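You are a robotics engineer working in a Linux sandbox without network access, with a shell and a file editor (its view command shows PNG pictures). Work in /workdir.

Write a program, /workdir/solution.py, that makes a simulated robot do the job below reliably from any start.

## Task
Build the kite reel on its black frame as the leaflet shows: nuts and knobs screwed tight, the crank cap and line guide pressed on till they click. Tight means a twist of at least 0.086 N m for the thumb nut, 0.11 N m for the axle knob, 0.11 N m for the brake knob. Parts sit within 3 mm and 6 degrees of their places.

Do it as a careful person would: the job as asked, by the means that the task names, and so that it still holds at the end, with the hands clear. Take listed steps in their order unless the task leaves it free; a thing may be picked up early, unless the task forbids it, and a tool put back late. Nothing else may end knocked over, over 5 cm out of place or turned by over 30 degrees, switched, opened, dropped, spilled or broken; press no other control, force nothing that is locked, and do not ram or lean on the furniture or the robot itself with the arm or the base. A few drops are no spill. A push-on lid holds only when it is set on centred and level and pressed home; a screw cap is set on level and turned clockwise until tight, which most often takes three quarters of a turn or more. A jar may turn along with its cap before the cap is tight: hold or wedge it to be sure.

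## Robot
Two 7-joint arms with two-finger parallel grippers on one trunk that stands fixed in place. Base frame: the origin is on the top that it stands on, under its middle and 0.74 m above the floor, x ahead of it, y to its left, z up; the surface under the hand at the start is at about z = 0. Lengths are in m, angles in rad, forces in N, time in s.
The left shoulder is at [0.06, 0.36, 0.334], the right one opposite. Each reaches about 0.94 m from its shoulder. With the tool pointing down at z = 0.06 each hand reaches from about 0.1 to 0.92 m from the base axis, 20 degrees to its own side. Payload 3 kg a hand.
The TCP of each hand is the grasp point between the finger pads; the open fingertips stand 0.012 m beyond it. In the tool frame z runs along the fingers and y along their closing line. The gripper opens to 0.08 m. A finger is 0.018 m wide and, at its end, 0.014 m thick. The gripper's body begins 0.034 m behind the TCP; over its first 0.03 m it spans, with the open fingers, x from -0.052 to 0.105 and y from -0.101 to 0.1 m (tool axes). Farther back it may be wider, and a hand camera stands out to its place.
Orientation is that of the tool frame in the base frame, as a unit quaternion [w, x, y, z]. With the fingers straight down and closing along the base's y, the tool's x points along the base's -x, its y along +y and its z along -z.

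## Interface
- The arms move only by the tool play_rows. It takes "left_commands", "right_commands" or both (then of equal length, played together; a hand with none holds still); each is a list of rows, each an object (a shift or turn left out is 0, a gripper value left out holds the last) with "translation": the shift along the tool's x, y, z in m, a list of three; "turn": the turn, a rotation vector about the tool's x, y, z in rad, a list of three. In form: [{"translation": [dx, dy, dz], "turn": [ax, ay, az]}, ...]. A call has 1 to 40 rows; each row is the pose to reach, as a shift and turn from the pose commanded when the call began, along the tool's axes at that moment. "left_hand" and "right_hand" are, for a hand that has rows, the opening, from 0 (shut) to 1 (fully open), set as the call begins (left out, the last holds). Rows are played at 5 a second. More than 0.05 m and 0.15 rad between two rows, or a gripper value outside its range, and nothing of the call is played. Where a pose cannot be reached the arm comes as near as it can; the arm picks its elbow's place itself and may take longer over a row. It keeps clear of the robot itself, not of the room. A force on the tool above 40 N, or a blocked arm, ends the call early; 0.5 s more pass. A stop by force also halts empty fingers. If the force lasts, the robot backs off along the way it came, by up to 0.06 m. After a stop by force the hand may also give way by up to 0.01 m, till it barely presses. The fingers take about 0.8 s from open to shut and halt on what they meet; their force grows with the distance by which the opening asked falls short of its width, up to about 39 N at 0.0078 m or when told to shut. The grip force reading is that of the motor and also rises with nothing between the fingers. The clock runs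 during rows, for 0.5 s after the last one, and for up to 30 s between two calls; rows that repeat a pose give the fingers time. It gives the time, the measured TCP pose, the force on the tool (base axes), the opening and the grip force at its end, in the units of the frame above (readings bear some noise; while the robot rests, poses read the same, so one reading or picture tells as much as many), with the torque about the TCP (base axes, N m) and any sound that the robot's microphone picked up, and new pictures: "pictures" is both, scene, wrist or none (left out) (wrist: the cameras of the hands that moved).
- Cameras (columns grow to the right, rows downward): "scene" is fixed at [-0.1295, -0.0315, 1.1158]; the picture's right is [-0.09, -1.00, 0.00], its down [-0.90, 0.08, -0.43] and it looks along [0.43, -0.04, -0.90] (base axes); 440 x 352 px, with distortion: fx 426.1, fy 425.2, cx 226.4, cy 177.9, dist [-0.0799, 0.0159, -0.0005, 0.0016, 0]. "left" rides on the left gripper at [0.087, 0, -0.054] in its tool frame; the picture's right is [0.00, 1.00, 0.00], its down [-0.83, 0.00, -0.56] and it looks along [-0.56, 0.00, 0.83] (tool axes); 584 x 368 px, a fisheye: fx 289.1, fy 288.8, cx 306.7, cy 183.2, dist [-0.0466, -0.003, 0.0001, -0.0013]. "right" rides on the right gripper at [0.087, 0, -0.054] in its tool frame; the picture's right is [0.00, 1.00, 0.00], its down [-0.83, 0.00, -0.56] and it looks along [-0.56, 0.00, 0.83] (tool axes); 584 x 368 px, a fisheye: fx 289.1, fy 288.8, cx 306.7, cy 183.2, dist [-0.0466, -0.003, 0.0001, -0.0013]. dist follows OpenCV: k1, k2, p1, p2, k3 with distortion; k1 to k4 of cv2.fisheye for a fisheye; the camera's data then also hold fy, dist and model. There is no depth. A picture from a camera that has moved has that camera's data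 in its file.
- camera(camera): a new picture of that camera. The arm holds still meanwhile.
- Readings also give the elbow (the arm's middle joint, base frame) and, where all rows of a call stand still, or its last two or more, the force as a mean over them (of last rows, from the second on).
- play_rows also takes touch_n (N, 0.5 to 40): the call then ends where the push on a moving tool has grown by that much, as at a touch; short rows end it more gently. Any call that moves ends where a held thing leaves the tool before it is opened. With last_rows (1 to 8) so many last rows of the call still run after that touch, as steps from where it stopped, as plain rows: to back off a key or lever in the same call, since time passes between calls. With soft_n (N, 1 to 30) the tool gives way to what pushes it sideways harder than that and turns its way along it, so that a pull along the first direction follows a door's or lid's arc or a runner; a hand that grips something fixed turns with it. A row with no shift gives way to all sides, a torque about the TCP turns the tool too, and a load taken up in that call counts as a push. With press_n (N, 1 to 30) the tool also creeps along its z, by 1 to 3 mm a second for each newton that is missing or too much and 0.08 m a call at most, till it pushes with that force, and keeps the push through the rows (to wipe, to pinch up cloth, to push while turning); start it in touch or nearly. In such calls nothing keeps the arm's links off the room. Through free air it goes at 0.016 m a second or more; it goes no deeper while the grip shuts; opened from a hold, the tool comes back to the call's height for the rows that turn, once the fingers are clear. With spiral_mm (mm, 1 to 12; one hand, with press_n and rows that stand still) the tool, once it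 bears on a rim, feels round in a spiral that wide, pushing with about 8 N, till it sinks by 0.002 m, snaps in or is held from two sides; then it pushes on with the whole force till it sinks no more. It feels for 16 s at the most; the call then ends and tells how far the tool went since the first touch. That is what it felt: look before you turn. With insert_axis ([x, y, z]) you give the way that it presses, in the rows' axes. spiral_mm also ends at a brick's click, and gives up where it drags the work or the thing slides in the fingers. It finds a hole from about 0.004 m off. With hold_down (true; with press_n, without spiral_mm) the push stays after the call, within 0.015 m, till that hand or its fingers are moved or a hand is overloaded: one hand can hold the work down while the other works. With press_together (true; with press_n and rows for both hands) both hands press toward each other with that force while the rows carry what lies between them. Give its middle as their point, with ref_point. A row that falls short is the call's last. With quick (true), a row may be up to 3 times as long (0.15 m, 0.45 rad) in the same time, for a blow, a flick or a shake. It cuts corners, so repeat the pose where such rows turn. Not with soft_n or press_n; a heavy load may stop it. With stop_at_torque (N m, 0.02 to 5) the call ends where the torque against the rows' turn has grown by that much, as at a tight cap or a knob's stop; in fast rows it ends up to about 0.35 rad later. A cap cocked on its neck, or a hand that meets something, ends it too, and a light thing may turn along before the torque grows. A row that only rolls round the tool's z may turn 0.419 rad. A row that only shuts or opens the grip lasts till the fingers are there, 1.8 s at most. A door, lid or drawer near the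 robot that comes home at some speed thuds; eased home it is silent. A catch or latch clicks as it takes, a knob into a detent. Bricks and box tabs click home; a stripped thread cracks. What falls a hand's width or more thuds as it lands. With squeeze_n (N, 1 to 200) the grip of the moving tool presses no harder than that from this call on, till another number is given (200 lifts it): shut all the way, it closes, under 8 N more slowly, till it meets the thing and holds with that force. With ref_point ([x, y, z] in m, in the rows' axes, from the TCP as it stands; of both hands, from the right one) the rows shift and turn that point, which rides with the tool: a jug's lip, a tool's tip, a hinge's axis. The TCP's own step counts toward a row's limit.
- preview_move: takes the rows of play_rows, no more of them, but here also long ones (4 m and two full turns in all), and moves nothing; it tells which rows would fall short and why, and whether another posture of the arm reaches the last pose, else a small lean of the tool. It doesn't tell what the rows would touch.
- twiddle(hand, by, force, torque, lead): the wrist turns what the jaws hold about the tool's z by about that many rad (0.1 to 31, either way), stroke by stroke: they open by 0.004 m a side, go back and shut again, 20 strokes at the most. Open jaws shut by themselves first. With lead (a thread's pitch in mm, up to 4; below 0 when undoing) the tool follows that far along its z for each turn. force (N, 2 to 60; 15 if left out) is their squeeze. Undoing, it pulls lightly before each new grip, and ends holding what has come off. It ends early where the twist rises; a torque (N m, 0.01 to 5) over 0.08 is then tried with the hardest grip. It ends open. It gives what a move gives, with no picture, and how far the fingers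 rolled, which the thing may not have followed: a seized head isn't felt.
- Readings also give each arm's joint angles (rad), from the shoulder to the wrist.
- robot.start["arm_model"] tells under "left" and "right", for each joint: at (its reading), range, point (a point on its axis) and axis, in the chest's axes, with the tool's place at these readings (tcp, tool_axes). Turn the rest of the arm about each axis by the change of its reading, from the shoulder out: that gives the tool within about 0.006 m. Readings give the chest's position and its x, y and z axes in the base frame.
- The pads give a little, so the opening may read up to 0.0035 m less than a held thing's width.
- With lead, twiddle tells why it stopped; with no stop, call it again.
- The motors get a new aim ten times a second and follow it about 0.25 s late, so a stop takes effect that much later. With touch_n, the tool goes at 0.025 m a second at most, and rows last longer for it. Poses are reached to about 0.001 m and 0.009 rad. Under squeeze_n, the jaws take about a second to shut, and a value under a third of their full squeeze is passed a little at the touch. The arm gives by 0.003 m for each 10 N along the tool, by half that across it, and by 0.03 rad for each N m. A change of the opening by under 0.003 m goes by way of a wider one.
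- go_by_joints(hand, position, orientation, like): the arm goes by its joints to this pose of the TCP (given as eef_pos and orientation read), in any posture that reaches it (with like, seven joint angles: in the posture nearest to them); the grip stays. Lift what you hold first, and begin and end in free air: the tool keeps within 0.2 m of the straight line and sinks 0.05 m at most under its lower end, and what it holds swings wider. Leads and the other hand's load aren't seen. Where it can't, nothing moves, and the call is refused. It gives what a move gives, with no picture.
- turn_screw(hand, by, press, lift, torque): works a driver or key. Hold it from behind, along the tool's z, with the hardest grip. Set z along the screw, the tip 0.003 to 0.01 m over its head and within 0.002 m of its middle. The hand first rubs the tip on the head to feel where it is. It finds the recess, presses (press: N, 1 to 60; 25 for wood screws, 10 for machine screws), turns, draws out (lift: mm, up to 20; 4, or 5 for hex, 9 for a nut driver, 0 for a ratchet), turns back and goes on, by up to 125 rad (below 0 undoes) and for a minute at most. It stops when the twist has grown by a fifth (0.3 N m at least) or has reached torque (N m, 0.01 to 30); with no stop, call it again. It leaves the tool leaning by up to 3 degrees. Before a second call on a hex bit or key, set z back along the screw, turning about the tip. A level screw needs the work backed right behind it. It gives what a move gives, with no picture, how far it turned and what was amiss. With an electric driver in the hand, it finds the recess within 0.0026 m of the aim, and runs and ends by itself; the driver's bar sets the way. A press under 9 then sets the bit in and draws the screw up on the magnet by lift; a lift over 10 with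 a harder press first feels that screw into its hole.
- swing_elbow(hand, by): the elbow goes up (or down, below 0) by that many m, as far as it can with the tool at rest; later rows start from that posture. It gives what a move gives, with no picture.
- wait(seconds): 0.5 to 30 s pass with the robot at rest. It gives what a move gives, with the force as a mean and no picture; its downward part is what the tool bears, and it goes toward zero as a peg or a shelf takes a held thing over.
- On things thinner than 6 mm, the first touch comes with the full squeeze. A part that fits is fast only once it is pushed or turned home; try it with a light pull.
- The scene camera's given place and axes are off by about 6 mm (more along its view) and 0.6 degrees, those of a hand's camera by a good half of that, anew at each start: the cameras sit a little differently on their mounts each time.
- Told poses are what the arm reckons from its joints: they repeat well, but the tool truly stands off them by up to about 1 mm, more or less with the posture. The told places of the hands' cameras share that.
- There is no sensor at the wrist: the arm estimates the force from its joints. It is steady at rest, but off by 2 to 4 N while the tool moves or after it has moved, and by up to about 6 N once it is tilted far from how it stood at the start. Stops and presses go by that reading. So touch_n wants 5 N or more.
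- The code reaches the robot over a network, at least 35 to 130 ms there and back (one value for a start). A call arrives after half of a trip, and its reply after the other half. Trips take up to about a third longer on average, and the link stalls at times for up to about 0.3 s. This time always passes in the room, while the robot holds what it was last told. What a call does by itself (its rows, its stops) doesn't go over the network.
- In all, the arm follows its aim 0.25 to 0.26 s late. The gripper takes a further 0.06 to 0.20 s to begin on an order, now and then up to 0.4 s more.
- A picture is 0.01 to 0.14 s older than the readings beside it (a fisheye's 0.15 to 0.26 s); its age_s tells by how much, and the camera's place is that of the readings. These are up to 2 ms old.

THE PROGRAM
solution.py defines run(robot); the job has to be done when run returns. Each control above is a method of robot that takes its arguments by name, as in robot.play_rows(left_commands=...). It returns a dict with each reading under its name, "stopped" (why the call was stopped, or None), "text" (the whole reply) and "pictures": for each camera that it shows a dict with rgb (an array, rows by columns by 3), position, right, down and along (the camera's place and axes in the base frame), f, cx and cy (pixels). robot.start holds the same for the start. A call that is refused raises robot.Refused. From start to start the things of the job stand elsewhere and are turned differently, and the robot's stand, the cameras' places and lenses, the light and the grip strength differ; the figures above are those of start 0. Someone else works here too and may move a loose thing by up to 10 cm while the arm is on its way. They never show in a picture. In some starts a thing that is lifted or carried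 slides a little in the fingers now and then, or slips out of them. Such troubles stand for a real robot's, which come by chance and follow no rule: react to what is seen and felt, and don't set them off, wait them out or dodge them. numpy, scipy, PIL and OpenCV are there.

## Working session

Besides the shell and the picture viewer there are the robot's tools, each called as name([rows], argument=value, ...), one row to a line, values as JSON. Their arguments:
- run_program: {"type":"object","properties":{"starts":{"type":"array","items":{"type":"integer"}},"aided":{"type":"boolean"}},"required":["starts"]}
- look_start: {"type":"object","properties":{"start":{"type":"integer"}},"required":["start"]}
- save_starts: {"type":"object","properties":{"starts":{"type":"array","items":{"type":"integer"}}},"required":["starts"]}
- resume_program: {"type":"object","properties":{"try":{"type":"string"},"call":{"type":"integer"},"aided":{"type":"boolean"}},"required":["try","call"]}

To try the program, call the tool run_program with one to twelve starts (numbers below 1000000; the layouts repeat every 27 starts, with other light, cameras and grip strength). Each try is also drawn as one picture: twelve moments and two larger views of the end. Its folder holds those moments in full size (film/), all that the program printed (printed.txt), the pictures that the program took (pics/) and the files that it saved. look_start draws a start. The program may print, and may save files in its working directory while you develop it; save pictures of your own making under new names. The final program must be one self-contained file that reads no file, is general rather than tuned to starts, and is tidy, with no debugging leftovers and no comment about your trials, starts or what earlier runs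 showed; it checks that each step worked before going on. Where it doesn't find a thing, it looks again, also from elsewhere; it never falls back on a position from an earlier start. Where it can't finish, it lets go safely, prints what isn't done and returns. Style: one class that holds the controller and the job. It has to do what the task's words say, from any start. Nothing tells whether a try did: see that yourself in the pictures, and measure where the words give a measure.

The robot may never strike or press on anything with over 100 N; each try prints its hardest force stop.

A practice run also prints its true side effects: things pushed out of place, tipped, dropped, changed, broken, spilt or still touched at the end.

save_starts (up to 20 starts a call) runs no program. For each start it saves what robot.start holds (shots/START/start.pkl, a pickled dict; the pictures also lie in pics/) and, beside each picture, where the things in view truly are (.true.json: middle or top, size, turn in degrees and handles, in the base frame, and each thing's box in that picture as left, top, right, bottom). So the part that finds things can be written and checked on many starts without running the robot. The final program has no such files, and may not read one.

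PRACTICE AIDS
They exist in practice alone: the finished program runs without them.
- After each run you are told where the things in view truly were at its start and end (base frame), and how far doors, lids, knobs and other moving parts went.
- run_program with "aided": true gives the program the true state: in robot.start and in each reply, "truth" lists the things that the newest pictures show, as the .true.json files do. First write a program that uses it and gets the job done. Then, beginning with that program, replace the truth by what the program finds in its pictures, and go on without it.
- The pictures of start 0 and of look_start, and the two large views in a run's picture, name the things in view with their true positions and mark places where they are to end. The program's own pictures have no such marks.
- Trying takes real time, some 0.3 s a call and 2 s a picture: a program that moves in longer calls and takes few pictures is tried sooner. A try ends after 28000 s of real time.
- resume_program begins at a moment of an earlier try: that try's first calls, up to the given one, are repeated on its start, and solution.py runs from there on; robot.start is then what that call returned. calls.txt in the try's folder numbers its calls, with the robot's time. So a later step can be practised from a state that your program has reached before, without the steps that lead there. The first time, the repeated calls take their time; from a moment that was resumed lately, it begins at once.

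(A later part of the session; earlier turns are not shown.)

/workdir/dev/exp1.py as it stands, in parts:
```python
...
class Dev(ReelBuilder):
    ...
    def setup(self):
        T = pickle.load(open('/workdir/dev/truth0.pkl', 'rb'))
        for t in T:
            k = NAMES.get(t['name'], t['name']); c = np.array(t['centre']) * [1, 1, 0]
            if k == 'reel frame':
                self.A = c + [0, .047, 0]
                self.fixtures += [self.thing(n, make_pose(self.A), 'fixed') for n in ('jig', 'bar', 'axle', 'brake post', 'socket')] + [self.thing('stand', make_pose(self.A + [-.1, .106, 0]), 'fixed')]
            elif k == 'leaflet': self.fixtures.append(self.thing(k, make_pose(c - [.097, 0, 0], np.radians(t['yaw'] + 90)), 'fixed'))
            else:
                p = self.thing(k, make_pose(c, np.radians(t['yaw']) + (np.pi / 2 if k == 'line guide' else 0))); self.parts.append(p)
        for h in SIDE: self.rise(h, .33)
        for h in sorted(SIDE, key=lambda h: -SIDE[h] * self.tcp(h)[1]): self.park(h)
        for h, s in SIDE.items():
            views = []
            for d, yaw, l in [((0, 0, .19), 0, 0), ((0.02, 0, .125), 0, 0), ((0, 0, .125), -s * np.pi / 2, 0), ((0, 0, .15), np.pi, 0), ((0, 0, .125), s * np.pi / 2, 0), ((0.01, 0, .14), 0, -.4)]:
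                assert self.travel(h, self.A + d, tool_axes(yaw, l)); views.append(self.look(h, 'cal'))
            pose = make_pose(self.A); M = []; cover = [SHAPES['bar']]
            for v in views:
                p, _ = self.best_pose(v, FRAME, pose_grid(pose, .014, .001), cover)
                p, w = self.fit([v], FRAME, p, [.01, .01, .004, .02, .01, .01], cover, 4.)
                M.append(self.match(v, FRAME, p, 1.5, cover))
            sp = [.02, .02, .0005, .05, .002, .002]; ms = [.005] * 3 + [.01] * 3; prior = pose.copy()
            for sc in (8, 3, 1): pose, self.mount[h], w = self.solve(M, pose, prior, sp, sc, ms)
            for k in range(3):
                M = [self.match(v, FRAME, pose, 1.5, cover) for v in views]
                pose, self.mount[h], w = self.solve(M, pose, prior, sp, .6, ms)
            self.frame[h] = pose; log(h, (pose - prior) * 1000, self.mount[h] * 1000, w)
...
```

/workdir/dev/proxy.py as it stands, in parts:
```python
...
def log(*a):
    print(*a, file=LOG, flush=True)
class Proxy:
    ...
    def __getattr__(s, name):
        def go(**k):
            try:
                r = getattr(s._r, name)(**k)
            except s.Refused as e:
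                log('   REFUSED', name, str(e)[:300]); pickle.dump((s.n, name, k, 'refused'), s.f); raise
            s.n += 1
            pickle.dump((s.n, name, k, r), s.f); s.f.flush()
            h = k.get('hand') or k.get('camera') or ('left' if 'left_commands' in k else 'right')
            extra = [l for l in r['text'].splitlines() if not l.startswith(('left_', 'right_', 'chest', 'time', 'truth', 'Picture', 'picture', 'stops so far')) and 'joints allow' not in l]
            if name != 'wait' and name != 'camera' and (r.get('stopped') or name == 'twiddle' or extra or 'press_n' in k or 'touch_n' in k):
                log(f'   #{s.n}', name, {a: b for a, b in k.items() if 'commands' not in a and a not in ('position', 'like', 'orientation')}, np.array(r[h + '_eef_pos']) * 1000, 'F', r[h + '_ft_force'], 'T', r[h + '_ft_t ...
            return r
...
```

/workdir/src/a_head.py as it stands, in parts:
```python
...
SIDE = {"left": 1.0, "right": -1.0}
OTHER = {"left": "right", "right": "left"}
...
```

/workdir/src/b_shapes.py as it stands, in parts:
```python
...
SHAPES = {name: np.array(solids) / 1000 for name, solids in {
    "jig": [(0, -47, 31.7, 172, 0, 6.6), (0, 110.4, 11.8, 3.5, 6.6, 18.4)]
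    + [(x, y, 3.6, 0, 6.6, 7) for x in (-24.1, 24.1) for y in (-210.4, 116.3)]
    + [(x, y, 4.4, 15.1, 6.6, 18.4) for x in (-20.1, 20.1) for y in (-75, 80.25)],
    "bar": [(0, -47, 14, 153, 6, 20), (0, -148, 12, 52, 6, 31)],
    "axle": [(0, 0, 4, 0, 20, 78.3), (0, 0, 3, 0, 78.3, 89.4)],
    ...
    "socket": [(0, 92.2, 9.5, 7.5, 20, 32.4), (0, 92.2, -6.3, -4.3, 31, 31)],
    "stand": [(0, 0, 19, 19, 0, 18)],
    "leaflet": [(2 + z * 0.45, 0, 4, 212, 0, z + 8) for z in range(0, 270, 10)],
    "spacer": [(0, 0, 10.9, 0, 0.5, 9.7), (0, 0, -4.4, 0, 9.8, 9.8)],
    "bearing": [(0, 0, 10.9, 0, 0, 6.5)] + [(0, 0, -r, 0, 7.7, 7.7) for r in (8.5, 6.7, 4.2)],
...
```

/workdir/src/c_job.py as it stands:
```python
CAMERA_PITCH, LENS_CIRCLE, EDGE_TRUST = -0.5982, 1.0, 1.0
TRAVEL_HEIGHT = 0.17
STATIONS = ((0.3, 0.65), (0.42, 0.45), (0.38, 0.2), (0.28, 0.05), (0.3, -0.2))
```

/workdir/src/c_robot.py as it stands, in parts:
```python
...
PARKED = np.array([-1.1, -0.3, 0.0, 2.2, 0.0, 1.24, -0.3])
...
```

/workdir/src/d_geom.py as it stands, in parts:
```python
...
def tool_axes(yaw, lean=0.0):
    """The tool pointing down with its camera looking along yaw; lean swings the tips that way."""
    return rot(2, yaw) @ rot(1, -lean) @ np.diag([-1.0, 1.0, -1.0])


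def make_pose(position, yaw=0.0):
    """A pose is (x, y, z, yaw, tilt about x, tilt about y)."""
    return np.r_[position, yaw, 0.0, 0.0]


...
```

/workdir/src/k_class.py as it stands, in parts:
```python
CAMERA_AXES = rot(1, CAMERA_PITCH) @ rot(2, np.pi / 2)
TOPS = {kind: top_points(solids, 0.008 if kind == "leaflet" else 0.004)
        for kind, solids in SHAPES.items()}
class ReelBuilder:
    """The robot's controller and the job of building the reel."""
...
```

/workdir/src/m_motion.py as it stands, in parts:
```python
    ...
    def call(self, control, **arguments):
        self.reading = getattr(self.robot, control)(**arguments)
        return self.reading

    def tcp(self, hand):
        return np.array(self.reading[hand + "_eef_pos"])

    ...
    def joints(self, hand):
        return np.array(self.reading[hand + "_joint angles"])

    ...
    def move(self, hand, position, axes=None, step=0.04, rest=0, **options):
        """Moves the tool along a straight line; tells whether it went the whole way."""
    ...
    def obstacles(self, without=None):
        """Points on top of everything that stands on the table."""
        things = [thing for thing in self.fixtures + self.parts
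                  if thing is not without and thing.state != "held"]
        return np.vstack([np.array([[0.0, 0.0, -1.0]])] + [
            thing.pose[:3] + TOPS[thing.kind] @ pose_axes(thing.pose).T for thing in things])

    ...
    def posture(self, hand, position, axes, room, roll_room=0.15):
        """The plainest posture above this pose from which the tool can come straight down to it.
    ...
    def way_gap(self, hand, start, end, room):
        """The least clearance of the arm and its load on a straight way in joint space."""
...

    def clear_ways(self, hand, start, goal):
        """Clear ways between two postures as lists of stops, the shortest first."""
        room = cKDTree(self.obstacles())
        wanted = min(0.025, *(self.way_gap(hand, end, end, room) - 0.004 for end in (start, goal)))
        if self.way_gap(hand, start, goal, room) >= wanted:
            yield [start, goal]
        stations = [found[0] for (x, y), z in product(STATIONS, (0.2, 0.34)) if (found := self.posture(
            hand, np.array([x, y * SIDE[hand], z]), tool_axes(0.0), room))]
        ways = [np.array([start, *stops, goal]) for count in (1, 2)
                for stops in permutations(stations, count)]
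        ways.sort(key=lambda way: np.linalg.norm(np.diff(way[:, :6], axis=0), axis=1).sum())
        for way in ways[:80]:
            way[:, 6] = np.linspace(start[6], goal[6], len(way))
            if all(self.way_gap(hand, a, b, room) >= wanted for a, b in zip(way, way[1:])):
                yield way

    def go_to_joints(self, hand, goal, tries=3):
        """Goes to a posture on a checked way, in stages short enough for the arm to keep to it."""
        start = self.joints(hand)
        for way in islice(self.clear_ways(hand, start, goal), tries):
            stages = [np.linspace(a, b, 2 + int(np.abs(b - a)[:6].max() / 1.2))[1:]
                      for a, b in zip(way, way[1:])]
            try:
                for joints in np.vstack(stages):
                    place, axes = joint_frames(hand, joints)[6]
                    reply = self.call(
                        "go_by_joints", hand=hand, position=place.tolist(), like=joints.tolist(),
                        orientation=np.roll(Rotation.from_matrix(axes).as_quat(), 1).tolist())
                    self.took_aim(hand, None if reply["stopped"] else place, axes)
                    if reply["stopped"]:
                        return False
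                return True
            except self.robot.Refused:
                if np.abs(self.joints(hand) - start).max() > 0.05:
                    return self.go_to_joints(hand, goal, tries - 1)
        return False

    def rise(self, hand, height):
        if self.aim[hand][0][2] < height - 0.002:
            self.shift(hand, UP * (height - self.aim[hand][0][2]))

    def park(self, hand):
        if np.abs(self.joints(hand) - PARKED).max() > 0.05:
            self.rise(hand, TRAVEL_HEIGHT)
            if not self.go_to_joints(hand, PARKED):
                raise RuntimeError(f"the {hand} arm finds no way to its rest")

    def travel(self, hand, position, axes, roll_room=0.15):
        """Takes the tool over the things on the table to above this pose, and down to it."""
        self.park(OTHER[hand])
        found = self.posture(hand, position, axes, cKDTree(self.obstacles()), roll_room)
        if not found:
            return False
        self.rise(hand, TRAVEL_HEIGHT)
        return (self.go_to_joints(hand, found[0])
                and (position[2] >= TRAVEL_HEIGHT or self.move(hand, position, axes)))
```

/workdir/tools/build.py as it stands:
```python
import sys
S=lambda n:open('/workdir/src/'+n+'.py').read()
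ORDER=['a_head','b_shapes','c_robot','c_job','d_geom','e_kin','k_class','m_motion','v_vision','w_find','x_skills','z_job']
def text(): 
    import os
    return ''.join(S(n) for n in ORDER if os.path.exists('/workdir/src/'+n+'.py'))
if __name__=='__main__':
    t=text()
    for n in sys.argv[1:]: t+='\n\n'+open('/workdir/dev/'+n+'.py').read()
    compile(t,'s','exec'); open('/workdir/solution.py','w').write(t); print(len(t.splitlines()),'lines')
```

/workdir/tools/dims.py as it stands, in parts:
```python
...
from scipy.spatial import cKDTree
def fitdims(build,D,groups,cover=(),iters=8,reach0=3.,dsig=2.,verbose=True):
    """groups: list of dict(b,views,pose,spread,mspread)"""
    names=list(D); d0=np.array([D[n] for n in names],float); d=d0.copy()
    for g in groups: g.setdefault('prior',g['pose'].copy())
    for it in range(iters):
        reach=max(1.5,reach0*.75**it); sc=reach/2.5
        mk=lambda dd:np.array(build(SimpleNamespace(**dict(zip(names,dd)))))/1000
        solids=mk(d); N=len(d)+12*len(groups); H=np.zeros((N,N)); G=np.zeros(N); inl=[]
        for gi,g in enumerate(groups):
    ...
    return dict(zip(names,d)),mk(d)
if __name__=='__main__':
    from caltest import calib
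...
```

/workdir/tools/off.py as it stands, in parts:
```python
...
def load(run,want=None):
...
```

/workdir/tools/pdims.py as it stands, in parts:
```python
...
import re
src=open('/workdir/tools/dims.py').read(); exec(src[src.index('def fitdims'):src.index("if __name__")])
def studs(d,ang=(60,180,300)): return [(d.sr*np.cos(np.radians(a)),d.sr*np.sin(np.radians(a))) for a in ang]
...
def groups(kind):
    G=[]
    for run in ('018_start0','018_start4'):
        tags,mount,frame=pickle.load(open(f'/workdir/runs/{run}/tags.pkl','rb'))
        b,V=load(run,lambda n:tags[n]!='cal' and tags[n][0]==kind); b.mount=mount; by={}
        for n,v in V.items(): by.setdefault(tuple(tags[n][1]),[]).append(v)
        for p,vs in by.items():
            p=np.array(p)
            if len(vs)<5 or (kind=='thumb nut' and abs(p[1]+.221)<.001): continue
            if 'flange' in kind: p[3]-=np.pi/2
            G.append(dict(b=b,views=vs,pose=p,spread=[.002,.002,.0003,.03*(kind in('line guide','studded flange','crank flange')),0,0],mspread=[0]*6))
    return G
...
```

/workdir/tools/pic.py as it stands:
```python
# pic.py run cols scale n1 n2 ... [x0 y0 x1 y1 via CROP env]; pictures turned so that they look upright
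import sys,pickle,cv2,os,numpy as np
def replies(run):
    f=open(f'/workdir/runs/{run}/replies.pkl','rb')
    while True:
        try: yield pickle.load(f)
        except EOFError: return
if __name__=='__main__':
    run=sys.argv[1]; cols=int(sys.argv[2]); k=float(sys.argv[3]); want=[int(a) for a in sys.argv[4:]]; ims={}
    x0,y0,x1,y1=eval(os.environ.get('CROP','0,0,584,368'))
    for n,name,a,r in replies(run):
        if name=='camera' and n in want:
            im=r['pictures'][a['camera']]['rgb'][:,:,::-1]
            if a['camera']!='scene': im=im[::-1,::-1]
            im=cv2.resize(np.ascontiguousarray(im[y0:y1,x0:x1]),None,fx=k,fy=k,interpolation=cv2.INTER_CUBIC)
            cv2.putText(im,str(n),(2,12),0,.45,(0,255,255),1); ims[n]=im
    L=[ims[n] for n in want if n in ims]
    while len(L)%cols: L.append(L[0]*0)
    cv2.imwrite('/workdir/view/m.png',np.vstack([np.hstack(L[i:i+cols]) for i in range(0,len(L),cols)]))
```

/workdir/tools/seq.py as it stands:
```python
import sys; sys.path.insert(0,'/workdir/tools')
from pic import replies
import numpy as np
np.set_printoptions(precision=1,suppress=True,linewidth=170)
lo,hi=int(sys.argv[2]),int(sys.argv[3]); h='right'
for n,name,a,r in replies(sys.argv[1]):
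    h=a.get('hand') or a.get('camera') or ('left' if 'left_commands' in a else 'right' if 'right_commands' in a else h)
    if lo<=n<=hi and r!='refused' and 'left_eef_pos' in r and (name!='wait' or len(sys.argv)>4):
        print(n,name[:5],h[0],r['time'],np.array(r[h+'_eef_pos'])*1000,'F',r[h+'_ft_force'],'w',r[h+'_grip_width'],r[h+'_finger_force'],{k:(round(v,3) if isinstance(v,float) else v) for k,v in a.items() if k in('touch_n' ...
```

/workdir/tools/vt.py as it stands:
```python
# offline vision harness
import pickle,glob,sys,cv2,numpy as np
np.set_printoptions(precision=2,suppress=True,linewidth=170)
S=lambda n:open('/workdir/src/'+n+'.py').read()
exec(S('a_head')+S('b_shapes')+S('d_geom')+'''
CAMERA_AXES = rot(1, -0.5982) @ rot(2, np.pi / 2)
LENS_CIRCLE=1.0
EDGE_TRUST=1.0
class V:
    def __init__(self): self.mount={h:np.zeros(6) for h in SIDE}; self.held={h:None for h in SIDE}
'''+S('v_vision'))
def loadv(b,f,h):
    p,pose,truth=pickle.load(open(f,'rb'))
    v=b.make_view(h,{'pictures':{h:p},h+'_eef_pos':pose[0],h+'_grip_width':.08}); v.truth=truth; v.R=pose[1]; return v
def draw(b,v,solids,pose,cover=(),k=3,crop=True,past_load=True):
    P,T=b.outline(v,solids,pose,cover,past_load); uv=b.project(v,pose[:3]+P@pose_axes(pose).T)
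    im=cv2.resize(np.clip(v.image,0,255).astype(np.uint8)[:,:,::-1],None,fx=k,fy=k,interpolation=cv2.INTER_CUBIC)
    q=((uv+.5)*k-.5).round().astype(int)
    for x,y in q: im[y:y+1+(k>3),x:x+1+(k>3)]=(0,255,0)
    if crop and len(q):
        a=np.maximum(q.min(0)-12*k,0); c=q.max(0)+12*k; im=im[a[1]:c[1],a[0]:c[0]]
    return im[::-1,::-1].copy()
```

View /workdir/view/m.png

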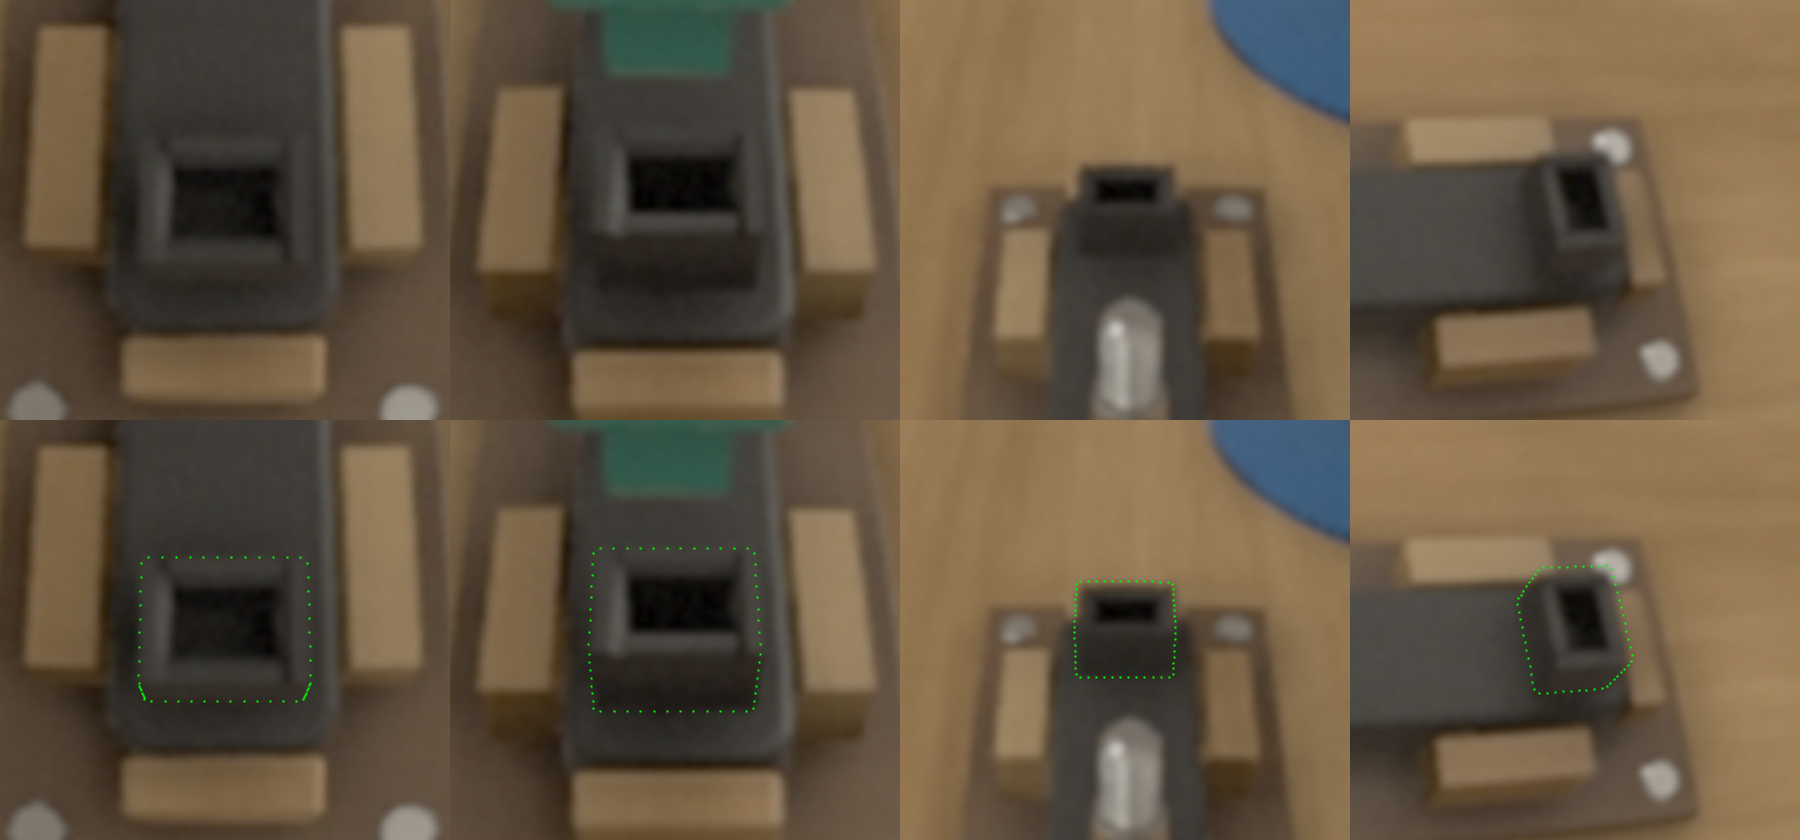

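```bash
cd /workdir/tools; cat > fdims.py <<'E'
from off import *
src=open('/workdir/tools/dims.py').read(); exec(src[src.index('def fitdims'):src.index("if __name__")])
def build(d):
    return [(0,(d.py1+d.py0)/2,d.px,(d.py1-d.py0)/2,0,d.pz),(0,d.ey,d.ex,d.eh,d.pz,d.bz)]+[(x,y,d.sr,0,d.pz,d.sz) for x in(-d.sx,d.sx) for y in (d.sy0,d.sy1)]+[(x,y,d.bw,d.bl,d.pz,d.bz) for x in(-d.bx,d.bx) for y in (d.by0,d.by1)]+\
     [(0,0,d.ar,0,20,d.az),(0,0,d.tr,0,d.az,d.tz),(0,d.qy,d.qr,0,20,d.qz),(0,d.qy,d.tr,0,d.qz,d.qt),(0,d.gy,d.gx,d.gh,20,d.gz),(0,d.gy,-d.hx,-d.hy,d.gz+.1,d.gz+.1)]
D=dict(py1=125,py0=-219,px=31.7,pz=6.6,ey=110.4,ex=11.8,eh=3.5,bz=18.4,sr=3.6,sz=7,sx=24.1,sy0=-210.4,sy1=116.3,bw=4.4,bl=15.1,bx=20.1,by0=-75,by1=80.25,ar=4,az=78.3,tr=3,tz=89.4,qy=-86.2,qr=8,qz=65.4,qt=76.8,gy=92.2,gx=9.5,gh=7.5,gz=32,hx=6.3,hy=4.3)
solids=np.array(build(SimpleNamespace(**D)))/1000; cover=[SHAPES['bar']]; G=[]
import re
for run in ('023_start0','023_start27','023_start54','018_start4','018_start7'):
    n0=[0]
    b,V=load(run,lambda n:n<75); V=list(V.values())[:12]
    T=[t for v in V for t in (v.truth or []) if t['name']=='reel frame']
    A=np.array(T[0]['centre'])*[1,1,0]+[0,.047,0] if T else np.array(pickle.load(open(f'/workdir/runs/{run}/tags.pkl','rb'))[2]['left'][:3]) if run=='018_start4' else None
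    if A is None: continue
    for l in open(f'/workdir/runs/{run}/log.txt'):
        if l.startswith(('left','right')):
            h=l.split()[0]; a,m=[np.array(x.split(),float)/1000 for x in re.findall(r'\[([^]]*)\]',l)]; b.mount[h]=m
            G.append(dict(b=b,views=[v for v in V if v.hand==h],pose=make_pose(A)+a,prior=make_pose(A),spread=[.02,.02,.0003,.05,.002,.002],mspread=[.005]*3+[.01]*3))
D,solids=fitdims(build,D,G,cover,6,2.)
for g in G: print((g['pose']-g['prior'])*1000,g['b'].mount[g['views'][0].hand]*1000)
E
python3 fdims.py; python3 - <<'E'
import pickle,numpy as np
np.set_printoptions(precision=2,suppress=True)
P=np.array([[*s['left_eef_pos'],*s['right_eef_pos'],*s['left_orientation'],*s['right_orientation']] for s in (pickle.load(open(f'/workdir/shots/{i}/start.pkl','rb')) for i in range(40))])
print(P.min(0)); print(P.max(0))
E
```

```text
0.767 {'py1': 124.61, 'py0': -219.06, 'px': 31.73, 'pz': 6.1, 'ey': 110.82, 'ex': 11.76, 'eh': 2.74, 'bz': 18.33, 'sr': 3.46, 'sz': 6.87, 'sx': 24.05, 'sy0': -210.08, 'sy1': 116.12, 'bw': 4.43, 'bl': 14.98, 'bx': 20.08, 'by0': -74.94, 'by1': 80.09, 'ar': 4.08, 'az': 78.54, 'tr': 2.99, 'tz': 88.76, 'qy': -86.12, 'qr': 8.01, 'qz': 65.15, 'qt': 76.11, 'gy': 92.1, 'gx': 9.55, 'gh': 7.73, 'gz': 31.19, 'hx': 6.24, 'hy': 4.22}
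[-0.07 -0.27  0.62  4.39 -1.39 -1.33] [-3.24 -0.36  0.4   1.7   9.26 -3.03]
[ 0.57 -1.    0.15 -3.02 -0.78 -1.96] [ 0.84  0.5   5.41  0.96  6.77 -2.45]
[-0.3  -0.24  0.51  2.84 -0.51 -1.08] [ 2.77 -2.51 -0.89  0.19 -1.4  -2.8 ]
[-0.82 -0.59 -0.05  2.98 -0.27 -1.32] [-2.51 -3.21 -5.48 -3.35  6.54 -0.36]
[-0.42  0.88  0.18  1.07  0.26  1.13] [ 3.25  1.29 -4.59  3.26 10.28  1.22]
[-1.17 -0.22 -0.34 -0.92 -0.52 -0.26] [ 2.15 -3.35 -2.22  4.4   7.26  2.59]
[ 0.29  0.86  0.64 -0.53  1.48  1.75] [-1.93 -1.95 -0.73 -1.61 -1.18 -0.59]
[-1.22  0.73  0.02  0.3   1.54 -0.07] [  1.78   1.19   2.46  -4.75  -1.96 -10.05]
[-0.67  0.46  0.72 -4.91  2.35  1.73] [ 0.45 -0.65  6.36 -4.64 -0.36  2.13]
[-0.37 -0.47 -0.05 -4.06  2.61 -0.69] [-3.61 -4.98  6.86  1.47  3.12  1.38]
[ 0.19 -0.1   0.25  0.33 -0.55  0.25 -0.   -0.    1.   -0.   -0.   -0.
  1.   -0.  ]
[0.68 0.76 0.36 0.67 0.09 0.36 0.   0.   1.   0.   0.   0.   1.   0.  ]
```

```bash
cd /workdir; python3 - <<'E'
s=open('src/b_shapes.py').read()
a=s.index('    "jig":'); b=s.index('    "stand":')
s=s[:a]+'''    "jig": [(0, -47.2, 31.7, 171.8, 0, 6.1), (0, 110.8, 11.8, 2.8, 6.1, 18.3)]
    + [(x, y, 3.5, 0, 6.1, 6.9) for x in (-24, 24) for y in (-210.1, 116.1)]
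    + [(x, y, 4.4, 15, 6.1, 18.3) for x in (-20.1, 20.1) for y in (-75, 80.1)],
    "bar": [(0, -47, 14, 153, 6, 20), (0, -148, 12, 52, 6, 31)],
    "axle": [(0, 0, 4, 0, 20, 78.4), (0, 0, 3, 0, 78.4, 88.9)],
    "brake post": [(0, -86.1, 8, 0, 20, 65.2), (0, -86.1, 3, 0, 65.2, 76.3)],
    "socket": [(0, 92.1, 9.5, 7.7, 20, 31.3), (0, 92.1, -6.2, -4.2, 31.4, 31.4)],
'''+s[b:]
open('src/b_shapes.py','w').write(s)
E
python3 tools/seq.py 018_start7 190 210 | cut -c1-110; tail -5 runs/018_start7/log.txt | cut -c1-300; cd tools; cat > lay.py <<'E'
# offline world from the true layouts
from off import *
TR={s:T for s,T in pickle.load(open('/workdir/dev/truths.pkl','rb')).values()}
NAMES = {'reel spacer': 'spacer', 'line spool': 'spool', 'ball bearing': 'bearing'}
def world(start,cls=None):
    st=pickle.load(open(f'/workdir/shots/{start}/start.pkl','rb')); st={k:v for k,v in st.items() if k!='pictures'}
    b=(cls or ReelBuilder)(SimpleNamespace(start=st,Refused=KeyError)); th=lambda k,p,s='loose':SimpleNamespace(kind=k,pose=p,state=s)
    for t in TR[start]:
        k = NAMES.get(t['name'], t['name']); c = np.array(t['centre']) * [1, 1, 0]
        if k == 'reel frame':
            b.A = c + [0, .047, 0]
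            b.fixtures += [th(n, make_pose(b.A), 'fixed') for n in ('jig', 'bar', 'axle', 'brake post', 'socket')] + [th('stand', make_pose(b.A + [-.1, .106, 0]), 'fixed')]
        elif k == 'leaflet': b.fixtures.append(th(k, make_pose(c - [.097, 0, 0], np.radians(t['yaw'] + 90)), 'fixed'))
        elif k in SHAPES: b.parts.append(th(k, make_pose(c, np.radians(t['yaw']) + (np.pi / 2 if k == 'line guide' else -np.pi/2))))
    return b
E
python3 - <<'E'
from lay import *
b=world(7); print(b.A,len(b.parts),[len(world(s).parts) for s in range(27)])
for n,name,a,r in replies('018_start7'):
    if r!='refused' and 'left_eef_pos' in r: b.reading=r
h='right'; q=b.joints(h); print(q,b.tcp(h),b.joints('left'))
room=cKDTree(b.obstacles()); print(b.way_gap(h,q,q,room),b.way_gap(h,PARKED,PARKED,room),b.way_gap(h,q,PARKED,room))
print(len(list(b.clear_ways(h,q,PARKED))))
E
```

```text
190 go_by r 247.4 [ 422.8 -313.8  174.3] F [-1.3, 1.5, -1.6] w 0.08 0.0 {} 
191 go_by r 250.5 [ 382.7 -489.7  169.8] F [-1.2, 1.5, -1.3] w 0.08 0.0 {} 
192 play_ r 251.7 [ 382.9 -489.2   82.4] F [-1.0, 0.5, -0.5] w 0.08 0.1 {} 
195 play_ r 253.9 [ 411.4 -461.9   82.2] F [-2.2, 0.0, -1.4] w 0.08 0.1 {} 
196 play_ r 255.8 [ 410.6 -460.4   46.9] F [-0.5, 0.0, 0.4] w 0.08 0.1 {'touch_n': 10} 
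199 play_ r 257.7 [ 421.5 -450.5   47. ] F [-2.2, -0.4, -0.7] w 0.08 0.1 {} 
200 play_ r 259.2 [ 421.6 -450.5   21.9] F [-1.0, 0.9, 0.0] w 0.08 0.1 {'touch_n': 10} 
203 play_ r 263.4 [ 421.9 -450.2  170.7] F [-0.8, 0.5, -1.0] w 0.08 0.1 {} 
   #203 play_rows {} [ 421.9 -450.2  170.7] F [-0.8, 0.5, -1.0] T [0.04, -0.24, -0.29] w 0.08 head pan, tilt: [-0.148, 1.049]
thumb nut right 3
axle knob right 0
brake knob right 0
line guide right 0
[ 0.34 -0.11  0.  ] 12 [14, 12, 13, 14, 14, 14, 14, 12, 13, 14, 14, 14, 14, 14, 12, 13, 14, 10, 13, 13, 13, 14, 13, 14, 14, 14, 14]
[ 1.71  0.64 -1.83  2.74  0.91  0.83  1.47] [ 0.42 -0.45  0.17] [-1.1  -0.3  -0.    2.2   0.    1.24 -0.3 ]
0.0960373944332758 0.11982119606695246 0.022474001537667126
0
```

```bash
cd /workdir; python3 - <<'E'
s=open('src/m_motion.py').read()
a=s.index('    def clear_ways('); b=s.index('    def go_to_joints(')
s=s[:a]+'''    def clear_ways(self, hand, start, goal):
        """Ways between two postures as lists of stops: short, roomy ones first, then narrow ones."""
        room = cKDTree(self.obstacles())
        wanted = min(0.025, *(self.way_gap(hand, end, end, room) - 0.004 for end in (start, goal)))

        def candidates():
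            yield np.array([start, goal])
            stations = [found[0] for (x, y), z in product(STATIONS, (0.2, 0.34))
                        if (found := self.posture(hand, np.array([x, y * SIDE[hand], z]),
                                                  tool_axes(0.0), room))]
            detours = [np.array([start, *stops, goal]) for count in (1, 2)
                       for stops in permutations(stations, count)]
            detours.sort(key=lambda way: np.linalg.norm(np.diff(way[:, :6], axis=0), axis=1).sum())
            yield from detours[:60]

        narrow = []
        for way in candidates():
            way[:, 6] = np.linspace(start[6], goal[6], len(way))
            gap = min(self.way_gap(hand, a, b, room) for a, b in zip(way, way[1:]))
            if gap >= wanted:
                yield way
            elif gap >= wanted - 0.017:
                narrow.append((gap - 0.003 * len(way), way))
        yield from (way for _, way in sorted(narrow, key=lambda entry: -entry[0]))

'''+s[b:]
a=s.index('    def park(')
s=s[:a]+'''    def park(self, hand):
        """Takes the arm to its rest at the side, trying again from higher up if it must."""
        if np.abs(self.joints(hand) - PARKED).max() < 0.05:
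            return
        for height in (TRAVEL_HEIGHT, 0.26, SURVEY_HEIGHT):
            self.rise(hand, height)
            if self.go_to_joints(hand, PARKED):
                return
        raise RuntimeError(f"the {hand} arm finds no way to its rest")

    def travel(self, hand, position, axes, roll_room=0.15):
        """Takes the tool over the things on the table to above this pose, and down to it."""
        self.park(OTHER[hand])
        found = self.posture(hand, position, axes, cKDTree(self.obstacles()), roll_room)
        if not found:
            return False
        self.rise(hand, TRAVEL_HEIGHT)
        return (self.go_to_joints(hand, found[0])
                and (position[2] >= TRAVEL_HEIGHT or self.move(hand, position, axes)))
'''
open('src/m_motion.py','w').write(s)
s=open('src/c_job.py').read()
s=s.replace("TRAVEL_HEIGHT = 0.17","TRAVEL_HEIGHT, SURVEY_HEIGHT = 0.17, 0.33")
s+="SURVEY = ((0.36, 0.58, 0), (0.33, 0.08, 0), (0.36, 0.1, np.pi), (0.46, 0.36, np.pi), (0.33, 0.64, np.pi))\n"
open('src/c_job.py','w').write(s)
s=open('src/b_shapes.py').read()
s=s.replace('''    "spacer":''','''    "unseen": [(650, 100, 290, 600, 0, 270)],
    "spacer":''',1)
open('src/b_shapes.py','w').write(s)
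s=open('src/e_kin.py').read()
s=s.replace('''0.008 if kind == "leaflet" else 0.004)''','''{"unseen": 0.02, "leaflet": 0.008}.get(kind, 0.004))''')
open('src/e_kin.py','w').write(s)
E
sed -i "s/'stops so far'))/'stops so far', 'head pan'))/" dev/proxy.py
cat > dev/survey.py <<'E'
def run(robot):
    b = ReelBuilder(Proxy(robot)); b.fixtures.append(SimpleNamespace(kind='unseen', pose=np.zeros(6), state='fixed'))
    for h in SIDE: b.rise(h, SURVEY_HEIGHT)
    for h in sorted(SIDE, key=lambda h: -SIDE[h] * b.tcp(h)[1]): b.park(h)
    for h, s in SIDE.items():
        for x, y, yaw in SURVEY:
            if b.travel(h, np.array([x, y * s, SURVEY_HEIGHT]), tool_axes(yaw)):
                b.call('wait', seconds=.5); b.robot.camera(camera=h)
            else: log('cannot', h, x, y, yaw)
    b.park('right'); b.robot.camera(camera='scene')
E
python3 tools/build.py proxy survey
```

```text
659 lines
```

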